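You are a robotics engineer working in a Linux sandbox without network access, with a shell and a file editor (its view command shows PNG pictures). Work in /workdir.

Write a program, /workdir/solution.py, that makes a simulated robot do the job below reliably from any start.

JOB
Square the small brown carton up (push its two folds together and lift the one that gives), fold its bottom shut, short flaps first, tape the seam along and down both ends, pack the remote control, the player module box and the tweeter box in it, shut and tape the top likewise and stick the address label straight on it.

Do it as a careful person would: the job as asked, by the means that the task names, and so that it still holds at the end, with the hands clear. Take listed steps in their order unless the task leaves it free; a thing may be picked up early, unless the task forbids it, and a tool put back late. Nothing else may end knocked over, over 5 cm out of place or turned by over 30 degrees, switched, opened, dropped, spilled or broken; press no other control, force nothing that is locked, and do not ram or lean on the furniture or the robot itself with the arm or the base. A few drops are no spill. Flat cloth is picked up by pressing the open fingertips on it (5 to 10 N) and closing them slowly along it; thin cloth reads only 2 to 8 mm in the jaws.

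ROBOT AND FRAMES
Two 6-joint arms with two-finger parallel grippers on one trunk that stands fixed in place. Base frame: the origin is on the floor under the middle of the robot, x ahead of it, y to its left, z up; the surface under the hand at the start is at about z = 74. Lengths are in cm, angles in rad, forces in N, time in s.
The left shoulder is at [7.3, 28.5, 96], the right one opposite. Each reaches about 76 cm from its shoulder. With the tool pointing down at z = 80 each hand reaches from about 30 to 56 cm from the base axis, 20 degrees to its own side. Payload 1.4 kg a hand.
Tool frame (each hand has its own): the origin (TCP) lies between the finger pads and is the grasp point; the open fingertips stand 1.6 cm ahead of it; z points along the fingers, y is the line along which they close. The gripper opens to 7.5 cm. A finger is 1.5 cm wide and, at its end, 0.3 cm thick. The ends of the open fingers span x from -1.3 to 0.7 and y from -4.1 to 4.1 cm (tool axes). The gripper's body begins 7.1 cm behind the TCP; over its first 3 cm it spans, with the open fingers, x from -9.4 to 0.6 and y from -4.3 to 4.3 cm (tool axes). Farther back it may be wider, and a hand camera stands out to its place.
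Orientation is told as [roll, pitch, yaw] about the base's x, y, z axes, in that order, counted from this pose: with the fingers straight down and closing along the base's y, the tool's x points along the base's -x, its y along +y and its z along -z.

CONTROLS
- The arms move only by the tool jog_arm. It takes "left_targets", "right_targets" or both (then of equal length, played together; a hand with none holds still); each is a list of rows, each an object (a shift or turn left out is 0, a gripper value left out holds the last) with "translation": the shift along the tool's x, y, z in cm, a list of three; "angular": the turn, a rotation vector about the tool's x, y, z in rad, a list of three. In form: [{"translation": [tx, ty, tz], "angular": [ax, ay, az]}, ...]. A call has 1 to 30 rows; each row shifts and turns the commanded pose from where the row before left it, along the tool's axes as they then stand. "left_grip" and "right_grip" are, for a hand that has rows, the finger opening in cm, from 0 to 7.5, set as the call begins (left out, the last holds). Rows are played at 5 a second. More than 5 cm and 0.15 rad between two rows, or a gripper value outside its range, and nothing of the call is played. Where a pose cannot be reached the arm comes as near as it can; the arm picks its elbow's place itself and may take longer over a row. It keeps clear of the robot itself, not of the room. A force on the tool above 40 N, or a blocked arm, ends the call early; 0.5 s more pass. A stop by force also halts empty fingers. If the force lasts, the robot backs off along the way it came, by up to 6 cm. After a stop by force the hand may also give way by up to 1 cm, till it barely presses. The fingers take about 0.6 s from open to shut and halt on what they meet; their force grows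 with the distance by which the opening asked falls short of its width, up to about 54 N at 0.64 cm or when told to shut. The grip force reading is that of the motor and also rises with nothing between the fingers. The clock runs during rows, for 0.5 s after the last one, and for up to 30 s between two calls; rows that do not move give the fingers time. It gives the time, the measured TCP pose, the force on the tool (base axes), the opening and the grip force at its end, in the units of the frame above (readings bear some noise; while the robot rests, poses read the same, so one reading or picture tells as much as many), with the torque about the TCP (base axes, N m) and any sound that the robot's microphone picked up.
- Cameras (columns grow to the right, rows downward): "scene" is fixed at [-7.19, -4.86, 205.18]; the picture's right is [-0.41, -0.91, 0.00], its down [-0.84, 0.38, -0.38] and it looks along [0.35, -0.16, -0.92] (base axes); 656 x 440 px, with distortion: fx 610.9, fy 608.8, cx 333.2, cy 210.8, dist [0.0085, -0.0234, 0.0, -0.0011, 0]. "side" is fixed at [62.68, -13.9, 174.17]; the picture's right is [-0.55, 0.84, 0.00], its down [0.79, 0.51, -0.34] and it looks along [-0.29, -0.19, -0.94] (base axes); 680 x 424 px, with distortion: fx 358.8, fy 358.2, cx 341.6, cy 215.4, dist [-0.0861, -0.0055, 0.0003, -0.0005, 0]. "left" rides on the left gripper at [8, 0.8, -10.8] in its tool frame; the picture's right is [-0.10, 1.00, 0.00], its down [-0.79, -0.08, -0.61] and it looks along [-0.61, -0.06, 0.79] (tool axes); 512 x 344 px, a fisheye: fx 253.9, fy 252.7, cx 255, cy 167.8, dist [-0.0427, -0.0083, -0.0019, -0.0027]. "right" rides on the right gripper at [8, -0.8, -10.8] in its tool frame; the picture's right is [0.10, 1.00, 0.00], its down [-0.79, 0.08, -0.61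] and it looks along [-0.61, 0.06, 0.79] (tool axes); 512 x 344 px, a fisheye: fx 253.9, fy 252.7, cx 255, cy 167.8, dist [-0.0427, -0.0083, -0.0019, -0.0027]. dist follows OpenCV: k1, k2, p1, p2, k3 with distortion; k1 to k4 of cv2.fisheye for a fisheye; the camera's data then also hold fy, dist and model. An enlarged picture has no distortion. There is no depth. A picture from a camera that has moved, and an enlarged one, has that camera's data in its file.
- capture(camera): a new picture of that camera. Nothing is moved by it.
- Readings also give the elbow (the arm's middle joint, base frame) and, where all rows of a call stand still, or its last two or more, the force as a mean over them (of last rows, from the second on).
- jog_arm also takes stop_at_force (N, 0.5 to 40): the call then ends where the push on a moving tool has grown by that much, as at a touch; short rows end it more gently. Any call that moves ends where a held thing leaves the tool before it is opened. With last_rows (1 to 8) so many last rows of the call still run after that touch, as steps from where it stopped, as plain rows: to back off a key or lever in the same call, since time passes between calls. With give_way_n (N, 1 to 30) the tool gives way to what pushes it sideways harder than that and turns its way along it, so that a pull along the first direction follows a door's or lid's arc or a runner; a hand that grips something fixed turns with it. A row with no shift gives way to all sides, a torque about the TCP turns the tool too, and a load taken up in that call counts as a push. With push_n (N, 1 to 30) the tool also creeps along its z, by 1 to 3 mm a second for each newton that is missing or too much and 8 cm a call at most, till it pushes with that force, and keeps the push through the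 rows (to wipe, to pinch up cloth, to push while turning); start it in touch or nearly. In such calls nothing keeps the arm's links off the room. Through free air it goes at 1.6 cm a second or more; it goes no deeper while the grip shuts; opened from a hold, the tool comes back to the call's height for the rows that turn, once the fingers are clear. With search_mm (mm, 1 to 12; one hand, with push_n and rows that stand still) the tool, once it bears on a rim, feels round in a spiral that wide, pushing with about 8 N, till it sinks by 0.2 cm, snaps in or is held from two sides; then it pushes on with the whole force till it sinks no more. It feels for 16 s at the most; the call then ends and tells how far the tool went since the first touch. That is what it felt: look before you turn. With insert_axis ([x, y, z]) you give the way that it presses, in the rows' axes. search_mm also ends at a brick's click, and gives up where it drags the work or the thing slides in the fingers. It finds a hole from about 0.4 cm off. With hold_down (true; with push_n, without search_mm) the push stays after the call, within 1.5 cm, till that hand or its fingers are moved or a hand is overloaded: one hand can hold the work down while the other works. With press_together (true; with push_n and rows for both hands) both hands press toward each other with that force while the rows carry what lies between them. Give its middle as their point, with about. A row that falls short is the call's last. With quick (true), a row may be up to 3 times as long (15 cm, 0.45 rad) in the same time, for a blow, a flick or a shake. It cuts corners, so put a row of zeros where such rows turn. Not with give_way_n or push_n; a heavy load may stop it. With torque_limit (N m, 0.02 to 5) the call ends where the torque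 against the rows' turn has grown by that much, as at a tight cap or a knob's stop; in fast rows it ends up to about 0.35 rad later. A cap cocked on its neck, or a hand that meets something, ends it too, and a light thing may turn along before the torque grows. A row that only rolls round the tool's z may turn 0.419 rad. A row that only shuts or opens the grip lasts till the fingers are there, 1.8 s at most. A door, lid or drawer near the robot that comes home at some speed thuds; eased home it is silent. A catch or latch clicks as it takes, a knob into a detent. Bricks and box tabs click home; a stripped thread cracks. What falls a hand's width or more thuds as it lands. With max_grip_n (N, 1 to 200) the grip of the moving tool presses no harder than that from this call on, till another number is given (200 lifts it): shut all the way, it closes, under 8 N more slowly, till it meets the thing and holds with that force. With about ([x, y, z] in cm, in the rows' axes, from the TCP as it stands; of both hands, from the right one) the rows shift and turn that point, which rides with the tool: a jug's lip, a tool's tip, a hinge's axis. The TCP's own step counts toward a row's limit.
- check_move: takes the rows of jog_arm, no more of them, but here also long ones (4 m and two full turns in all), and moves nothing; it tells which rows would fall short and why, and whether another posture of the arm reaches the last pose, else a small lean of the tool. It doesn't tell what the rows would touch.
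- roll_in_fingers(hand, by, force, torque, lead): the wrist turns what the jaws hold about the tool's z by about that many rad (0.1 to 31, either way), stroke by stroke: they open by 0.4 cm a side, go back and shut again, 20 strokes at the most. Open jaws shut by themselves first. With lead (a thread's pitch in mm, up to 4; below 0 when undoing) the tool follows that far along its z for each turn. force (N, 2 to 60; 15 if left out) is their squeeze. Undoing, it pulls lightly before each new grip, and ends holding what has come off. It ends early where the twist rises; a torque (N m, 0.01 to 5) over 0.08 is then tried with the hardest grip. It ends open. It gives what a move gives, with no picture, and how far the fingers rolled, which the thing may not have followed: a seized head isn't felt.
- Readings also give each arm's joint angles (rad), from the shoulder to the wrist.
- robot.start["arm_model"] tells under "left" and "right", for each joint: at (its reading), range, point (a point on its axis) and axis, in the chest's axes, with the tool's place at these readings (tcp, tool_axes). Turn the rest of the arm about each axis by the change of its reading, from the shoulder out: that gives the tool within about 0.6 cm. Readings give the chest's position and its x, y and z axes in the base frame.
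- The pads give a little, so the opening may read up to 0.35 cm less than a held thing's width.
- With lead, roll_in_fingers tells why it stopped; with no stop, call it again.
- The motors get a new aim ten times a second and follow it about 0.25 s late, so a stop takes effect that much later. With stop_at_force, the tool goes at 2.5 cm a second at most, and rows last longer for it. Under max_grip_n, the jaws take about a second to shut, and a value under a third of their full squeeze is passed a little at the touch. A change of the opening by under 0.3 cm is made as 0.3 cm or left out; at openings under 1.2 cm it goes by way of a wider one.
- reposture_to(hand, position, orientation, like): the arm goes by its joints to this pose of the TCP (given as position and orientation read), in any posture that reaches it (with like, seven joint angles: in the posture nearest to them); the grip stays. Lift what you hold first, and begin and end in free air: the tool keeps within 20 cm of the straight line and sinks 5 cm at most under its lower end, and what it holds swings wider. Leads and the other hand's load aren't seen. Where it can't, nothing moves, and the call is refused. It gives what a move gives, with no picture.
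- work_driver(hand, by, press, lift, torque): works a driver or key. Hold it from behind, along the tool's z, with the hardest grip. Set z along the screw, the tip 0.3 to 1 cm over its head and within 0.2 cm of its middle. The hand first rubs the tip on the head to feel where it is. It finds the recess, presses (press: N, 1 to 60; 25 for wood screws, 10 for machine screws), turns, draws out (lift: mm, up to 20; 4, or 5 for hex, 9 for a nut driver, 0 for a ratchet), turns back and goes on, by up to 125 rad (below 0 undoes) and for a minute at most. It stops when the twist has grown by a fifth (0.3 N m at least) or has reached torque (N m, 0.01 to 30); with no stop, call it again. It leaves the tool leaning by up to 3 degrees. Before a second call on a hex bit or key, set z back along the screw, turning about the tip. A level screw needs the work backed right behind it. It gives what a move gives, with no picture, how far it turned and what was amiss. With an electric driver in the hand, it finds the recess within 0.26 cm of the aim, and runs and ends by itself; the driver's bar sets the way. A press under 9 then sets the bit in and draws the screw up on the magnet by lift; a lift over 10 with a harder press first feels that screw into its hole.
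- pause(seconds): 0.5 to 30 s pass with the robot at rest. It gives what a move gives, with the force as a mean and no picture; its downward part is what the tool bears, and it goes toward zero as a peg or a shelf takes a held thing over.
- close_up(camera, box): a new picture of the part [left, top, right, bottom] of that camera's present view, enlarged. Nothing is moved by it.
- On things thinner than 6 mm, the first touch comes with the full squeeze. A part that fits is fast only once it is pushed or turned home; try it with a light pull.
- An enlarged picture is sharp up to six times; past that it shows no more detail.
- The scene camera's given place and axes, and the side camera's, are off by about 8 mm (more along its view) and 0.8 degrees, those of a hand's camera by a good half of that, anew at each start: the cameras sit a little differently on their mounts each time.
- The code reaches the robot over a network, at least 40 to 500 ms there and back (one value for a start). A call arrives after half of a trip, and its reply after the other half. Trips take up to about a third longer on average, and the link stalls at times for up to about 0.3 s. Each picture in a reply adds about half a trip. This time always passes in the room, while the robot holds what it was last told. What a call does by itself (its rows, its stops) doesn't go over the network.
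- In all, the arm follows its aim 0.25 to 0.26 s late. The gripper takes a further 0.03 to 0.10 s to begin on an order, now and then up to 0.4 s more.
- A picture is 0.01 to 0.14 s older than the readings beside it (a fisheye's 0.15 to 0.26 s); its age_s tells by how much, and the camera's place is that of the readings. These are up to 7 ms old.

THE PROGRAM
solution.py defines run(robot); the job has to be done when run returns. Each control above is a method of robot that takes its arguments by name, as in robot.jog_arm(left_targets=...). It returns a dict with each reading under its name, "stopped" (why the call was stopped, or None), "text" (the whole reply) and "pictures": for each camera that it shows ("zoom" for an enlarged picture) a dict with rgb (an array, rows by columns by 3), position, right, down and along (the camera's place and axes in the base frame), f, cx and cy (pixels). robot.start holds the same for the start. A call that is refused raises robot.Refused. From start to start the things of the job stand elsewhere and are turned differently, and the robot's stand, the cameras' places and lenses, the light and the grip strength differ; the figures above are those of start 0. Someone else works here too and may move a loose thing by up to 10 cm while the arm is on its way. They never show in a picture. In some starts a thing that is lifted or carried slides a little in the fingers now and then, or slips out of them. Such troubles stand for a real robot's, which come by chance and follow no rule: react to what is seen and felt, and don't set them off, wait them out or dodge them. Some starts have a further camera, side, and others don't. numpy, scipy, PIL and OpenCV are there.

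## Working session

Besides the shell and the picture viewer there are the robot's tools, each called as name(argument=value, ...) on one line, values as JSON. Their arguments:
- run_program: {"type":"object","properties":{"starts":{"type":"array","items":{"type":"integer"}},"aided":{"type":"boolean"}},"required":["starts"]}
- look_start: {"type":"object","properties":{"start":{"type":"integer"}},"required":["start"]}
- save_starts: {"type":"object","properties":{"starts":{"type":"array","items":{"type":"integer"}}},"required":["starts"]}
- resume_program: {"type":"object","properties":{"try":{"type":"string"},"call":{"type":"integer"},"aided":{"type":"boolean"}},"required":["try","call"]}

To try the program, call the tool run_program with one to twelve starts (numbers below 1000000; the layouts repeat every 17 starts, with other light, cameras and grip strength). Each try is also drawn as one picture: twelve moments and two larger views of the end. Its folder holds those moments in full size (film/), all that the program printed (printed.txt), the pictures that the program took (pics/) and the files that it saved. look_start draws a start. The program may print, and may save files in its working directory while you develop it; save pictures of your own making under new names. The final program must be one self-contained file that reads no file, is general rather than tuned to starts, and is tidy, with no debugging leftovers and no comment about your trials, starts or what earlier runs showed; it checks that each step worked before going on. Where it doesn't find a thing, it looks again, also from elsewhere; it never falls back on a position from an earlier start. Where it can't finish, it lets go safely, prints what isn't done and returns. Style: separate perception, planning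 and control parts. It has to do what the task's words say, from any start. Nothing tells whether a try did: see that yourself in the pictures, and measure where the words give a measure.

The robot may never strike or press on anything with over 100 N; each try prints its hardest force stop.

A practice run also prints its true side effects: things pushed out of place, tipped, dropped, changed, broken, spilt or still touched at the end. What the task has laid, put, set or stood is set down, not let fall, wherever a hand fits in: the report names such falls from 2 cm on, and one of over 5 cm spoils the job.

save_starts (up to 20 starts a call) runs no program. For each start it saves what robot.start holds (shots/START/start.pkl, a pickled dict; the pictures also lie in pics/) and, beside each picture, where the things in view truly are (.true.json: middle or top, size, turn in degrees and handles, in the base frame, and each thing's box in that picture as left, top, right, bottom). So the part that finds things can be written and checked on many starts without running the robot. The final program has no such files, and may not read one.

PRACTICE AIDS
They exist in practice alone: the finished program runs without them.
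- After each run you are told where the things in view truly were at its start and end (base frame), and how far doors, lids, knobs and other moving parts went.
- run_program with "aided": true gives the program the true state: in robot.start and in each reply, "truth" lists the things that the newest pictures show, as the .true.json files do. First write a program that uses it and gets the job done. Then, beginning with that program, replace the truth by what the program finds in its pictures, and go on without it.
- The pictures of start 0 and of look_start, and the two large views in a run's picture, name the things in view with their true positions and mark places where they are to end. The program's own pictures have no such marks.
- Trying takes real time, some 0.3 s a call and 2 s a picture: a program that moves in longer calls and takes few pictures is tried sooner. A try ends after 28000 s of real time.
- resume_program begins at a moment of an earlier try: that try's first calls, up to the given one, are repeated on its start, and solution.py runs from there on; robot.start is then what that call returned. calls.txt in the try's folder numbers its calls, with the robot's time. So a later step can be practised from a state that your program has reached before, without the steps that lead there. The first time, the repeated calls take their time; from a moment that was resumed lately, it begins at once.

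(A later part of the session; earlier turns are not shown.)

View /workdir/tmp/a.png

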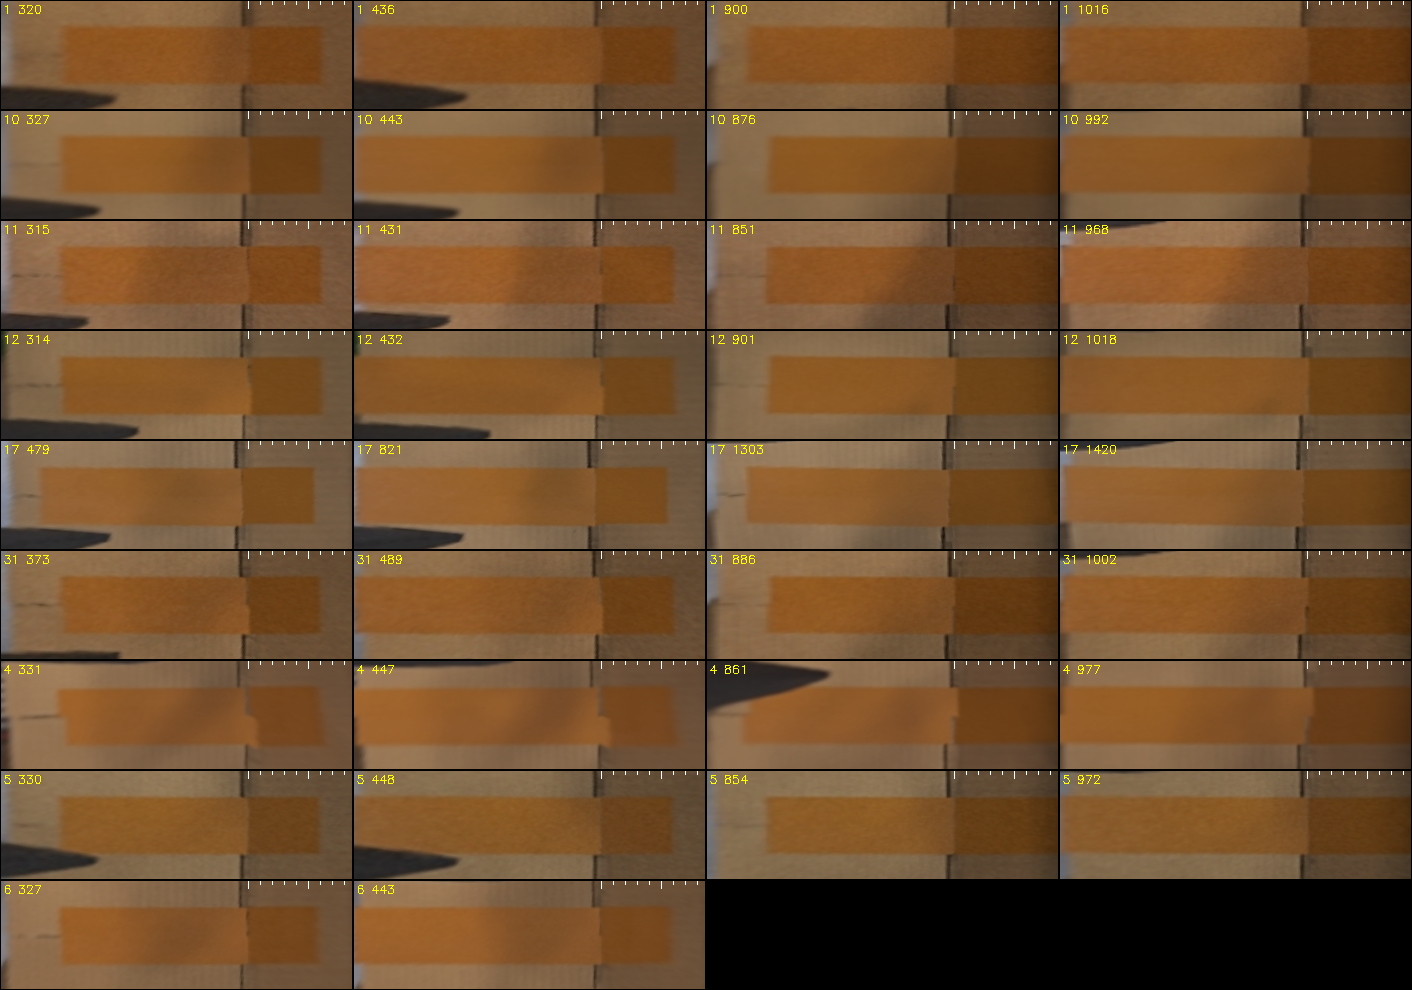

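```bash
cd /workdir && cat solution.py && wc -l src/*.py
```

```text
import sys; sys.path.insert(0,'/workdir/dev')
from harness import *
G.abort=False; G.patience=6; G.tight=.3
def run(robot): auto(robot)
   165 src/a_geometry.py
   312 src/b_models.py
   155 src/c1_pictures.py
   115 src/c2_search.py
   192 src/c3_fit.py
    69 src/c4_eyes.py
   237 src/c5_things.py
   199 src/d1_planning.py
   514 src/d2_plans.py
   196 src/d3_places.py
   232 src/e_control.py
   227 src/f_work.py
    35 src/g1_survey.py
    98 src/g2_things.py
   180 src/g3_carton.py
   179 src/g4_tape.py
    95 src/g5_pack.py
    52 src/h_run.py
  3252 total
```

```bash
cd /workdir && cat src/g4_tape.py src/g5_pack.py src/h_run.py
```

```text
# =============================================================================
# The job: shutting and taping
# =============================================================================

# How the upper flaps come to rest when they are let go, after each step of shutting them.
RESTING_FLAPS = OPEN, (0., 1.1, 0., 1.1), (.5, 1.47, 0., 1.47), (.55, 1.5, .62, 1.5), (.85, 1.53, .85, 1.53), SHUT


def tuck(work):
    """Fold the short flaps in. The right hand stays on them; the stages of its plan are returned."""
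    arms, world = work.arms, work.world
    short = work.approach('carton', tucking)
    work.play(short, lower=.4)
    arms.push(short['fold'], 4.5)
    work.play(short, ease=.4)
    arms.move({RIGHT: short['leave'][RIGHT]}, .6)
    world.carton = replace(world.carton, shear=QUARTER)
    work.check_flaps({LEFT_END: 1.8, RIGHT_END: 1.08})
    holder = work.plan(holding(world.carton))
    for _ in range(3):
        arms.move(holder['ready'], grips={RIGHT: WIDE_OPEN})
        work.play(holder, fold=.35)
        work.expect({RIGHT_END: QUARTER})
        aside = apply(inverse(world.carton.foot) @ arms.pose(RIGHT), TIP)[0]
        if abs(aside) < .5:
            break
        displace(holder, RIGHT, at(rotate(world.carton.foot, -aside * X)))
    arms.move({LEFT: short['leave'][LEFT]}, .6)
    world.carton = world.carton.folded({LEFT_END: QUARTER})
    return holder


def crease(work, holder=None):
    """Bend the long flaps so far that they stay over the short ones."""
    arms, world = work.arms, work.world
    near = work.approach('carton', creasing, busy=bool(holder))
    work.play(near, reach=.5)
    pinch_flaps(work, CREASE_GRIP, LEFT)
    work.play(near, start=.6)
    if arms.miss(LEFT)[2] > 1.2:
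        raise Trouble('the near flap jams on a short one')
    if holder:
        work.play(holder, leave=.6)
    work.play(near, finish=.6)
    world.carton = world.carton.folded({NEAR: CREASED})
    far = work.approach('carton', creasing_far, busy=True)
    work.play(far, touch=.4)
    arms.push(near['brace'] | far['fold'], 5)
    arms.move(near['back'] | far['leave'], .5)
    arms.grip({LEFT: 2.5})
    work.play(near, leave=.6)
    seen = work.check_flaps(dict(enumerate(RESTING_FLAPS[3])))
    world.carton = world.carton.folded({FAR: seen[FAR]})


def shut(work):
    """Fold the long flaps flat. The left hand stays on them; the stages of its plan are returned."""
    arms, world, far = work.arms, work.world, None
    if world.carton.flaps[FAR] < NEARLY_SHUT:
        far = work.approach('carton', closing_far)
        work.play(far, touch=.4)
        arms.push(far['fold'], 4)
        arms.move({LEFT: far['leave'][LEFT]})
        world.carton = world.carton.folded({FAR: QUARTER})
    lid = work.approach('carton', pressing, busy=bool(far))
    work.play(lid, lower=.5)
    if world.carton.flaps[NEAR] < NEARLY_SHUT:
        arms.push(lid['fold'], 4.5)
    work.play(lid, press=.5)
    if norm(arms.miss(LEFT)[:2]) > 2.5 or not .1 < arms.miss(LEFT)[2] < 2:
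        raise Trouble('the long flaps do not lie flat')
    if far:
        arms.move({RIGHT: far['leave'][RIGHT]}, .7)
    work.check_flaps(dict(enumerate(SHUT)))
    return lid


def lies_at(place, goal):
    apart, turned = distance(place, goal)
    return apart < 2 and turned < .15


def shift_gun(work, plan, goal):
    arms = work.arms
    stages = work.approach(GUN, partial(plan, goal=goal))
    work.play(stages, lower=.4)
    arms.shut(30, RIGHT)
    if plan is righting:
        work.world.lost.add(GUN)
    arms.move({RIGHT: [raised(aim.pose, arms.miss(RIGHT)[2]) for aim in stages['slide'][RIGHT]]}, .4)
    work.world.places[GUN] = goal
    arms.grip({RIGHT: arms.opening(RIGHT) + 3})
    work.play(stages, leave=.5)


def ready_gun(work):
    """See to it that the gun lies hub up, near its home and off the work spot, so that it can be taken for taping."""
    world, zone = work.world, work_zone(work.spot)
    for _ in range(9):
        work.look(GUN)
        place = world.places[GUN]
        astray = distance(place, work.gun_stand)[0] > (3 if zone.gap(bulk(GUN, place).rim_points()).min() < 0 else 11)
        if rest_of(GUN, place) != HUB_UP:
            shift_gun(work, righting, righting_place(work.calibration, world))
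        elif work.room(taking_gun(place), GUN) < .8 and not lies_at(place, stand := gun_stand(work.calibration, world, zone, place)):
            shift_gun(work, shifting_gun, stand)
            work.gun_stand = work.gun_stand if astray else stand
        elif astray:
            work.gun_stand = gun_stand(work.calibration, world, zone, work.gun_home)
            pick_up(work, RIGHT, GUN, taking_gun)
            put_down(work, RIGHT, work.gun_stand)
        else:
            return
    raise Trouble('the tape gun cannot be laid ready')


def line_up(work, strip):
    """Bring the roller in line with the seam, as far as the fixed cameras can tell."""
    arms, foot = work.arms, work.world.carton.foot
    work.play(strip, ready=.5)
    read = arms.pose(RIGHT) @ arms.loads[RIGHT].pose
    seen = fit_carried(work.world, GUN, read, work.eyes.zoom(origin(read), 22), work.calibration)
    aside = rotate(inverse(foot), origin(seen) - origin(read))[1]
    if abs(aside) > .6:
        displace(strip, RIGHT, at(rotate(foot, (.6 * np.sign(aside) - aside) * Y)))
        work.play(strip, ready=.5)


def lay_strip(work, lid):
    """Tape up the right end wall and along the seam past its middle. The left hand holds the lid until the tape does."""
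    arms, world = work.arms, work.world
    pick_up(work, RIGHT, GUN, taking_gun, busy=True)
    work.approach('carton', partial(taping, held=arms.loads[RIGHT].pose), busy=True)
    strip = work.plan(taping(world.carton, work.regard(RIGHT).pose))
    line_up(work, strip)
    arms.move({**strip['touch'], LEFT: lid['press'][LEFT] + lid['brace'][LEFT]}, .3)
    arms.move({**strip['climb'], LEFT: lid['brace'][LEFT] + lid['press'][LEFT]}, .25)
    before = world.carton.foot
    work.glance('carton')
    displace(strip, RIGHT, world.carton.foot @ inverse(before))
    arms.move({RIGHT: strip['climb'][RIGHT][-1:]}, .4)
    work.play(strip, press=.3)
    work.play(lid, leave=.6)
    work.play(strip, roll=.25, cut=.5)
    put_down(work, RIGHT, world.places[GUN])


def is_taped(work):
    world = work.world
    if not world.carton.is_shut:
        return False
    world.carton = world.carton.folded(dict(enumerate(SHUT)))
    pictures = work.peer(apply(world.carton.top, 7 * X), rotate(world.carton.foot, X + Z))
    work.sight('carton', pictures)
    return shows_tape(world.carton, pictures)


def seal(work):
    """Shut the upper mouth, from whatever state it is in, and tape the half of the seam that is on the right."""
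    world = work.world
    for _ in range(4):
        work.foresee(world.carton, *(world.carton.folded(dict(enumerate(flaps))) for flaps in RESTING_FLAPS))
        world.carton = read_flaps(world, work.judge())
        ready_gun(work)
        if is_taped(work):
            return
        if max(world.carton.flaps[:4]) < .3 and min(world.carton.flaps[4:]) < NEARLY_SHUT:
            true_up(work)
        else:
            centre(work)
        if world.carton.flaps[NEAR] < .3 or min(world.carton.flaps[flap] for flap in SHORT_FLAPS) < 1.22:
            spread(work, LONG_FLAPS)
            crease(work, tuck(work))
        elif world.carton.flaps[NEAR] < .7 and world.carton.flaps[FAR] < .4:
            crease(work)
        lay_strip(work, shut(work))
    raise Trouble('the tape does not stick all along')


# =============================================================================
# The job: packing and labelling
# =============================================================================

def is_packed(work, name):
    pictures = work.peer(origin(work.world.carton.middle), Z)
    work.sight('carton', pictures)
    return shows_packed(work.world.carton, name, pictures)


def pack(work, name):
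    arms, world = work.arms, work.world
    world.carton = read_flaps(world, work.judge())
    centre(work)
    for flaps in (LONG_FLAPS, SHORT_FLAPS):
        spread(work, flaps)
    if not work.glance(name) and is_packed(work, name):
        del world.places[name]
        return
    work.look(name)
    stows = {hand: work.room(stowing(world.carton, hand, name), 'carton') for hand in HANDS}
    grasps = {hand: work.room(grasping(world.places[name], hand, name), *GOODS) for hand in HANDS}
    hand = max(HANDS, key=lambda hand: (min(stows[hand], .5), grasps[hand]))
    if grasps[hand] < .3:
        set_aside(work, name, taker=hand)
    pick_up(work, hand, name, partial(grasping, hand=hand, name=name))
    held = arms.loads[hand].pose
    stages = work.approach('carton', partial(stowing, hand=hand, name=name))
    if has_slid(work.regard(hand), held):
        raise Trouble(f'the {name} slides in the fingers')
    if not arms.lower(hand, stages['lower'][hand]) or not arms.holds(hand):
        arms.move({hand: [raised(arms.pose(hand), 2), *stages['ready'][hand]]}, .4)
        raise Trouble(f'the {name} does not go into the carton')
    work.play(stages, set_down=.3)
    world.lost.add(name)
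    work.release(hand, world.carton.foot, arms.opening(hand) + 1.6)
    work.play(stages, leave=.5)
    if not is_packed(work, name):
        raise Trouble(f'the {name} does not show in the carton')
    del world.places[name]


def take_label(work, hand, roll, skew):
    stages = work.approach('label', partial(peeling, hand=hand, roll=roll, skew=skew))
    work.play(stages, reach=.4)
    work.arms.shut(LABEL_GRIP, hand)
    shape = np.array([[x, y, -.5, 1.8] for x in (-1.5, 1, 3.5) for y in (-1.5, 1.5)])
    work.arms.loads[hand] = Load('label', inverse(label_grip(0, roll, skew)), 0, shape)
    work.play(stages, peel=.3)


def lay_label(work, hand, roll, skew, half):
    arms, world = work.arms, work.world
    stages = work.approach('carton', partial(labelling, hand=hand, roll=roll, skew=skew, half=half))
    seat = label_seat(world.carton, hand, half)
    expected = raised(seat, arms.pose(hand)[2, 3] - seat[2, 3])
    seen = fit_label(world, expected, .6, work.watch('carton'), work.calibration)
    if seen is not None:
        displace(stages, hand, expected @ inverse(seen))
    elif recognise(world, 'label', work.watch('label'), work.calibration):
        work.release(hand, world.places['label'], 3)
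        raise Trouble('the label stays on its feeder')
    work.play(stages, ready=.5, lay=.3, press=.4)
    work.release(hand, world.places['label'], .8)
    work.play(stages, free=.4, leave=.7)


def stuck_label(work):
    """The label's pose on the lid, or None."""
    (hand, _, _), half = work.label_hold
    pictures = work.peer(origin(work.world.carton.top), Z)
    work.sight('carton', pictures)
    return fit_label(work.world, label_seat(work.world.carton, hand, half), 0, pictures, work.calibration)


def stick_label(work):
    world, stuck = work.world, None
    if work.label_hold and not work.arms.loads:
        stuck = stuck_label(work)
    if stuck is None:
        if not work.arms.loads:
            centre(work)
            spot, *work.label_hold = label_hold(work.calibration, world)
            bring(work, spot)
            take_label(work, *work.label_hold[0])
        lay_label(work, *work.label_hold[0], work.label_hold[1])
        stuck = stuck_label(work)
    if stuck is None:
        raise Trouble('the label does not show on the lid')
    on_lid = inverse(world.carton.top) @ stuck
    dabs = work.approach('carton', *(partial(smoothing, label=on_lid, hand=hand) for hand in (RIGHT, LEFT)))
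    for stage in dabs.values():
        work.arms.move(stage, .25)


# =============================================================================
# The job: its steps in their order
# =============================================================================

def stand_clear(work):
    work.look_around(dict.fromkeys(HANDS, origin(work.world.carton.top)))


STEPS = (('find the things', survey),
         ('make room', make_room),
         ('square the carton up', square_up),
         ('stand it bottom up', stand_up),
         ('shut the bottom and tape it from one end', seal),
         ('turn it end for end', turn_about),
         ('tape the bottom from the other end', seal),
         ('stand it on its bottom', stand_up),
         *((f'pack the {name}', partial(pack, name=name)) for name in BERTHS),
         ('shut the top and tape it from one end', seal),
         ('turn it end for end', turn_about),
         ('tape the top from the other end', seal),
         ('stick the label on', stick_label),
         ('take the hands clear', stand_clear))
ATTEMPTS = 7


def persist(work, step):
    """Do a step; after trouble, let go and take it up again. Returns the last trouble if it cannot be done."""
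    work.immovable = set()
    for _ in range(ATTEMPTS):
        try:
            work.review()
            if work.outcomes:
                work.judge()
            step(work)
            return None
        except Trouble as trouble:
            last = trouble
        for _ in range(3):
            with suppress(Trouble):
                let_go(work)
                break
    return last


def run(robot):
    work = Work(robot)
    for number, (_, step) in enumerate(STEPS):
        if trouble := persist(work, step):
            print(f'Stopped because {trouble}. Not done: ' + '; '.join(what for what, _ in STEPS[number:]) + '.')
            return
```

```bash
cd /workdir && grep -n "^def \|^class " src/d2_plans.py src/c5_things.py src/f_work.py src/e_control.py src/d1_planning.py src/d3_places.py | cut -c1-140
```

```text
src/d2_plans.py:7:def raised(pose, height):
src/d2_plans.py:11:def passing(points, first, poses):
src/d2_plans.py:16:def dragging(carton, goal, hands=HANDS):
src/d2_plans.py:30:def lower_wall(carton):
src/d2_plans.py:35:def squeezing(carton, higher=0.):
src/d2_plans.py:62:def bending(carton):
src/d2_plans.py:89:def clasp(side, reach, tilt, lean, swivel):
src/d2_plans.py:94:def turning_over(carton, goal, shares, clearance):
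src/d2_plans.py:101:def flap_grip(carton, flap, along, slant):
src/d2_plans.py:106:def raising(carton, goal, hand):
src/d2_plans.py:129:def truing(carton, goal):
src/d2_plans.py:140:def tipping(carton, goal):
src/d2_plans.py:161:def swerving(carton, goal, obstacles):
src/d2_plans.py:174:def sliding(carton, goal, quarters, obstacles=Boxes()):
src/d2_plans.py:193:def on_flap(carton, flap, angle, postures, place, force=0., point=TIP):
src/d2_plans.py:201:def spreading(carton, flaps):
src/d2_plans.py:221:def tucking(carton):
src/d2_plans.py:238:def holding(carton):
src/d2_plans.py:255:def creasing(carton):
src/d2_plans.py:274:def far_postures(carton, place):
src/d2_plans.py:282:def creasing_far(carton):
src/d2_plans.py:293:def closing_far(carton):
src/d2_plans.py:318:def pressing(carton):
src/d2_plans.py:337:def gun_grip(tilt):
src/d2_plans.py:342:def taping(carton, held=inverse(GUN_LYING @ gun_grip(GUN_TILT))):
src/d2_plans.py:367:def taking_gun(place):
src/d2_plans.py:374:def laying(hand, load, place):
src/d2_plans.py:381:def shifting_gun(place, goal):
src/d2_plans.py:391:def righted(place, goal):
src/d2_plans.py:396:def righting(place, goal):
src/d2_plans.py:414:def goods_grip(name, yaw=0., tilt=0., lean=0., short=0.):
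src/d2_plans.py:419:def taking(name, liking, grips, **later):
src/d2_plans.py:424:def packing_grip(name, yaw=0.):
src/d2_plans.py:429:def grasping(place, hand, name):
src/d2_plans.py:434:def carrying(hand, name, place, goal):
src/d2_plans.py:445:def stowing(carton, hand, name):
src/d2_plans.py:464:def label_grip(slope, roll, skew):
src/d2_plans.py:469:def peeling(place, hand, roll, skew, avoid=Boxes()):
src/d2_plans.py:479:def label_seat(carton, hand, half):
src/d2_plans.py:484:def dab(hand, point):
src/d2_plans.py:490:def labelling(carton, hand, roll, skew, half):
src/d2_plans.py:501:def smoothing(carton, label, hand):
src/d2_plans.py:511:def backing_off(hand, pose, opening):
src/c5_things.py:7:def gun_shape(pose):
src/c5_things.py:13:def screens(name, foot):
src/c5_things.py:29:def find_table(world, pictures):
src/c5_things.py:40:def find_clutter(world, pictures):
src/c5_things.py:49:def search(world, name, patterns, yaws, pictures, within):
src/c5_things.py:59:def recognise(world, name, pictures, calibration, within=0.):
src/c5_things.py:81:def guesses(world, name, pictures, within):
src/c5_things.py:94:def fit_thing(world, name, guess, doubt, pictures, calibration):
src/c5_things.py:102:def find_carton(world, states, pictures, calibration, within=0.):
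src/c5_things.py:123:def fit_carton(world, carton, pictures, calibration, doubt=1.3):
src/c5_things.py:136:def tape_at(spots, carton, pictures):
src/c5_things.py:149:def shows_tape(carton, pictures):
src/c5_things.py:155:def read_flaps(world, pictures):
src/c5_things.py:174:def shows_packed(carton, name, pictures):
src/c5_things.py:181:def fit_label(world, expected, droop, pictures, calibration):
src/c5_things.py:193:def calibrate(world, calibration, pictures):
src/c5_things.py:212:def fit_held(name, held, picture, calibration):
src/c5_things.py:227:def fit_carried(world, name, expected, pictures, calibration):
src/f_work.py:7:class Work:
src/e_control.py:12:class Bump(Trouble):
src/e_control.py:17:class Load:
src/e_control.py:31:class Arms:
src/d1_planning.py:15:class Trouble(Exception):
src/d1_planning.py:20:class Aim:
src/d1_planning.py:26:def pushing(pose, force, point=TIP):
src/d1_planning.py:30:def as_aims(way):
src/d1_planning.py:34:class Ways:
src/d1_planning.py:55:def chosen(ways, numbers):
src/d1_planning.py:61:def shunning(ways, poses):
src/d1_planning.py:69:def displace(stages, hand, motion):
src/d1_planning.py:75:def leeway(gaps):
src/d1_planning.py:80:def arm_gaps(some, others, slack):
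src/d1_planning.py:87:def clearances(balls, obstacles, others=None, slack=NO_SLACK, avoid=Boxes()):
src/d1_planning.py:102:def rate(arm, ways, obstacles, others):
src/d1_planning.py:114:def worth(room):
src/d1_planning.py:119:def choose(calibration, ways, obstacles, others=None):
src/d1_planning.py:133:def stride(first, last):
src/d1_planning.py:138:def detours(arm, first, last):
src/d1_planning.py:149:def route(arm, first, last, opening, load, obstacles, others):
src/d1_planning.py:187:def viewing(target, ranges, slopes, bearings, rolls):
src/d1_planning.py:194:def in_step(routes):
src/d3_places.py:14:def best_place(calibration, candidates, likings, plans, obstacles, enough=ENOUGH, most=500):
src/d3_places.py:31:def work_zone(spot):
src/d3_places.py:36:def squaring_zone(carton, goal):
src/d3_places.py:43:def footprint(calibration, ways, numbers):
src/d3_places.py:54:def in_the_way(world, zone, moved=()):
src/d3_places.py:59:def work_spot(calibration, world):
src/d3_places.py:90:def squaring_spot(calibration, world, spot):
src/d3_places.py:110:def raising_spot(calibration, world, spot):
src/d3_places.py:125:def siding(calibration, world, name, zone, taker):
src/d3_places.py:148:def gun_stand(calibration, world, zone, place):
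src/d3_places.py:162:def righting_place(calibration, world):
src/d3_places.py:182:def label_hold(calibration, world):
```

```bash
cd /workdir && sed -n 330,366p src/d2_plans.py && sed -n 455,514p src/d2_plans.py && sed -n 130,237p src/c5_things.py
```

```text
                       press=[pushing(shut, -17 * Z)], brace=[pushing(shut, rotate(carton.foot, vec(3, 0, -17)))],
                       leave=[shut, raised(shut, 3) @ shift(z=-3), at(rotate(carton.foot, vec(-13, 0, 7))) @ shut])}


GUN_TILT = .3


def gun_grip(tilt):
    """The tool's pose in the frame of the gun, on the handle and with the camera toward the roller."""
    return shift(-3.9, HANDLE_Y, -.6) @ posture(np.pi, -tilt)


def taping(carton, held=inverse(GUN_LYING @ gun_grip(GUN_TILT))):
    """The roller runs up the right end wall, over the edge and along the seam past its middle. Lifting it cuts the tape."""
    upright, trailing = grid(span(1.4, 1.9, .1), span(.9, 1.9, .2))
    grip = inverse(held @ GUN_LYING)
    wall, roller = LENGTH / 2 + CARD + ROLLER_RADIUS, apply(inverse(grip), ROLLER)

    def gun(along, height, force=vec(), share=0.):
        pose = carton.top @ shift(along, 0, height) @ turn(Y, upright + share * (trailing - upright)) @ turn(X, QUARTER)
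        return pushing(pose @ at(-ROLLER) @ grip, rotate(carton.foot, force), roller)

    down = vec(-1.5, 0, -11)
    return {RIGHT: Ways(HANDLE_WIDTH, -3 * abs(upright - 1.5) - abs(trailing - 1.3), carton.boxes(),
                        borne=(apply(inverse(grip), GUN_BALANCE), GUN_WEIGHT * Z),
                        ready=[gun(wall + 3, -6)], touch=[gun(wall, -6), gun(wall, -6, -6.5 * X)],
                        climb=[gun(wall, -1.5, vec(-6.5, 0, 1)), gun(wall - .3, -1, -2 * X), gun(wall - .3, 1, vec(-1.5, 0, 2)),
                               gun(10, 2.3, Z), gun(8.8, 2.3)],
                        press=[gun(8.8, ROLLER_RADIUS, vec(-.5, 0, -11)), gun(4, ROLLER_RADIUS, down)],
                        roll=[gun(-4, ROLLER_RADIUS, down, 1)],
                        cut=[gun(-4, ROLLER_RADIUS, -X, 1), gun(-4.5, 11, share=1)])}


# =============================================================================
# Planning: what the hands do to the other things
# =============================================================================

        lean = share * (across + 2.8) / 27
        return (carton.foot @ shift(0, middle + share * (across - middle), height + up + 2 * abs(lean)) @ turn(X, lean)
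                @ turn(Z, [0, np.pi]) @ shift(along - grip[0, 3]) @ grip)

    way = [inside(19 - height, 0), inside(5, 0), inside(3.5, .5), inside(1.7)]
    return {hand: Ways(GOODS[name][0][1], 0, carton.boxes(), slack=np.full(HAND_BALLS - 1, 2.), ready=way[:1], lower=way[1:],
                       set_down=[pushing(inside(0), -1.5 * Z)], leave=way[::-1])}


def label_grip(slope, roll, skew):
    """The tool's pose, in the label's frame, with the jaws above and below its free end."""
    return shift(-LABEL_HOLD) @ posture(skew, QUARTER - slope) @ turn(Z, roll)


def peeling(place, hand, roll, skew, avoid=Boxes()):
    """The hand pinches the label's free end and draws it off the feeder."""
    slope = span(.25, .55, .1)

    def grip(back=0., up=0.):
        return place @ shift(-back, 0, LABEL_Z + .6 + up) @ label_grip(slope, roll, skew)

    return {hand: Ways(3, -5 * abs(slope - .45), avoid, ready=[grip(5, 1)], reach=[grip()], peel=[grip(8), grip(9, 3)])}


def label_seat(carton, hand, half):
    """The label's pose on one half of the lid, when it is laid from the end at this hand."""
    return carton.top @ shift(y=3.4 * half) @ turn(Z, np.pi * (hand == RIGHT))


def dab(hand, point):
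    """Poses that put a fingertip on a point from above, and the liking for them."""
    yaw, tilt, lean = grid(span(-1.2, 1.2, .4), [0, .3, .6], span(-.6, .6, .3))
    return touch(point, Z, posture(bearing(hand, point) + yaw, tilt, lean)), -abs(yaw) / 2 - tilt - abs(lean)


def labelling(carton, hand, roll, skew, half):
    """One hand lays the label on its seat, and lets go while the other one holds it down."""
    seat, slope = label_seat(carton, hand, half), span(.4, .6, .1)
    lay = seat @ shift(z=1 + 1.6 * np.sin(slope)) @ label_grip(slope, roll, skew)
    away, (finger, liking) = lay @ shift(z=-5), dab(OTHER[hand], apply(seat, 2 * X))
    pressed = pushing(finger, -5 * Z)
    return {hand: Ways(0, -5 * abs(slope - .5), ready=[raised(lay, 7)], lay=[lay], press=[lay] * 2, free=[away], leave=[raised(away, 3)]),
            OTHER[hand]: Ways(0, liking, ready=[raised(finger, 13)], lay=[raised(finger, 4)], press=[finger, pressed], free=[pressed],
                              leave=[raised(finger, 4)])}


def smoothing(carton, label, hand):
    """A fingertip dabs the label, at this pose on the lid, down all over."""
    seat = carton.top @ label
    finger, liking = dab(hand, origin(seat))
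    spots = at(rotate(seat, vec([0, -3.5, -3.5, 3.5, 3.5], [0, -1.6, 1.6, 1.6, -1.6])))[:, None] @ finger
    return {hand: Ways(0, liking, ready=[raised(finger, 4)],
                       **{f'dab {number}': [raised(spot, 2), spot, pushing(spot, -7 * Z), pushing(spot, -7 * Z), raised(spot, 2.5)]
                          for number, spot in enumerate(spots)})}


def backing_off(hand, pose, opening):
    """The hand draws back and up from what it touches."""
    back, up = grid([0, 2.5, 5], [2, 5])
    return {hand: Ways(opening, .6 * back + .1 * up, leave=[raised(pose @ shift(z=-back), up)])}
    doubts += [.003 if flat else .015 + .12 * abs(np.sin(2 * angle)) for angle in carton.flaps]
    prior = Estimate.guess(calibration, [*planar(carton.foot), carton.shear, *carton.flaps], doubts)
    estimate = fit(Model(lambda *values: varied(*values).boxes(), 'card', 0 if flat else .3), pictures, prior, world.obstacles('carton'))
    return varied(*estimate.values), estimate


def tape_at(spots, carton, pictures):
    """At which of these poses on the carton there is tape. It is redder than the card beside it."""
    def contrast(picture, spot):
        strips = [apply(spot, vec(*grid([-.5, 0, .5], np.outer([-1, 1], aside).ravel()), .1)) for aside in ([.7, 1.3], [3.4, 4])]
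        shown = [picture.shows(points, carton.boxes()) for points in strips]
        if min(map(sum, shown)) < 6 or unit(apply(inverse(spot), origin(picture.pose)))[2] < .2:
            return 0
        middle, beside = (pick(picture.colours, picture.project(points[some])) @ [1, -2, 0] for points, some in zip(strips, shown))
        return np.median(middle) - np.median(beside)

    return [max(contrast(picture, spot) for picture in pictures) > .055 for spot in spots]


def shows_tape(carton, pictures):
    """Whether tape runs up the right end wall and along the seam past its middle."""
    wall = carton.top @ shift(LENGTH / 2 + CARD) @ turn(Y, QUARTER)
    return all(tape_at([*wall @ shift([3.9, 1.6]), *carton.top @ shift([8.8, 5.9, 3, 0])], carton, pictures))


def read_flaps(world, pictures):
    """The carton with its upper flaps at the angles that the pictures bear out best; if in doubt, the expected ones."""
    carton, obstacles, angles = world.carton, world.obstacles('carton'), QUARTER - span(0, 1.9, .1)

    def evidence(boxes):
        outlines = [Outline(picture, Model(None, 'card', 1.), boxes, obstacles) for picture in pictures]
        return sum(((strengths * np.exp(-offsets ** 2 / 12)).max(1) - .25).sum()
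                   for offsets, strengths in (outline.edges(6) for outline in outlines if len(outline.pixels) > 4))

    shut = carton.folded(dict(enumerate(SHUT)))
    if carton.is_shut and sum(tape_at(shut.top @ shift(span(-8.8, 8.8, 2.9)), shut, pictures)) > 1:
        return shut
    for flap in (NEAR, FAR, RIGHT_END, LEFT_END):
        trials = np.r_[carton.flaps[flap], angles]
        scores = [evidence(carton.folded({flap: angle}).boxes()) for angle in trials] - 2 * (trials != trials[0])
        carton = carton.folded({flap: trials[np.argmax(scores - np.minimum(30 * abs(trials - trials[0]), 12))]})
    return carton


def shows_packed(carton, name, pictures):
    """Whether a good part of a thing's colour shows inside the open carton."""
    points = apply(carton.foot, patch(LENGTH - 1, WIDTH - 1, 3 * Z))
    return any(likeness(pick(picture.colours, picture.project(points[picture.shows(points, carton.boxes())])), GOODS[name][1]).sum() > 36
               for picture in pictures)


def fit_label(world, expected, droop, pictures, calibration):
    """The label's pose near an expected one, or None. It hangs down from its free end by about this droop, which is left out."""
    def varied(along, across, yaw, pitch=0.):
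        return expected @ shift(-LABEL_HOLD) @ turn(Z, yaw) @ turn(Y, pitch) @ shift(LABEL_HOLD + along, across)

    for picture in pictures:
        picture.loads = {}
    estimate = fit(Model(lambda *values: standing(varied(*values), LABEL), 'white'), pictures,
                   Estimate.guess(calibration, [0, 0, 0, droop], [1.2, 1.2, .15, .01 + droop / 3]), world.obstacles('carton', 'label'))
    return varied(*estimate.values[:3]) if estimate.support > .35 else None


def calibrate(world, calibration, pictures):
    """Learn the errors of arms and cameras from many views of the flat carton. Tells whether enough of them agree."""
    model = Model(lambda x, y, yaw: Carton(x, y, yaw, shear=FLAT).boxes(), 'card')
    obstacles, agreeing = world.obstacles('carton'), []
    prior = estimate = Estimate.guess(calibration, planar(world.carton.foot), [2, 2, .1])
    for picture in pictures:
        better = fit(model, [picture], estimate, obstacles)
        if better.support > .4:
            estimate = better
            agreeing.append(picture)
    if any(sum(picture.camera == hand for picture in agreeing) < .7 * sum(picture.camera == hand for picture in pictures) for hand in HANDS):
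        return False
    estimate = fit(model, agreeing, prior, obstacles, estimate.mean)
    calibration.errors = calibration.surveyed = estimate.errors
    calibration.certainty = leading(estimate.certainty, ERRORS)
    world.carton = Carton(*estimate.values, shear=FLAT)
    return True


def fit_held(name, held, picture, calibration):
    """Where a thing has slid to between the jaws, as the pose of its foot in the tool's frame."""
    tool = Calibration(calibration.surveyed).arm(picture.camera).pose(picture.joints[picture.camera])
    _, colour, shape = LOOKS[name]

    def slid(x, z, angle):
        return shift(x, 0, z) @ turn(Y, angle) @ held

    picture.loads = {}
    near, far = (fit(Model(lambda *slip: shape(tool @ slid(*slip)), colour), [picture], Estimate.guess(calibration, np.zeros(3), doubt))
                 for doubt in ([.4, .4, .06], [2, 2.5, .2]))
    best = far if far.support > near.support + .15 else near
    return slid(*best.values) if best.support > .4 else held


def fit_carried(world, name, expected, pictures, calibration):
    """Where cameras in the room see a thing in a hand, near its pose by the arm's readings."""
    def moved(*motion):
        return at(origin(expected)) @ twist(np.array(motion)) @ attitude(expected)

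    _, colour, shape = LOOKS[name]
    for picture in pictures:
        picture.loads = {}
    estimate = fit(Model(lambda *motion: shape(moved(*motion)), colour), pictures,
                   Estimate.guess(calibration, np.zeros(6), [1, 1, .5, .015, .015, .015]), world.obstacles())
    return moved(*estimate.values) if estimate.support > .4 else expected
```

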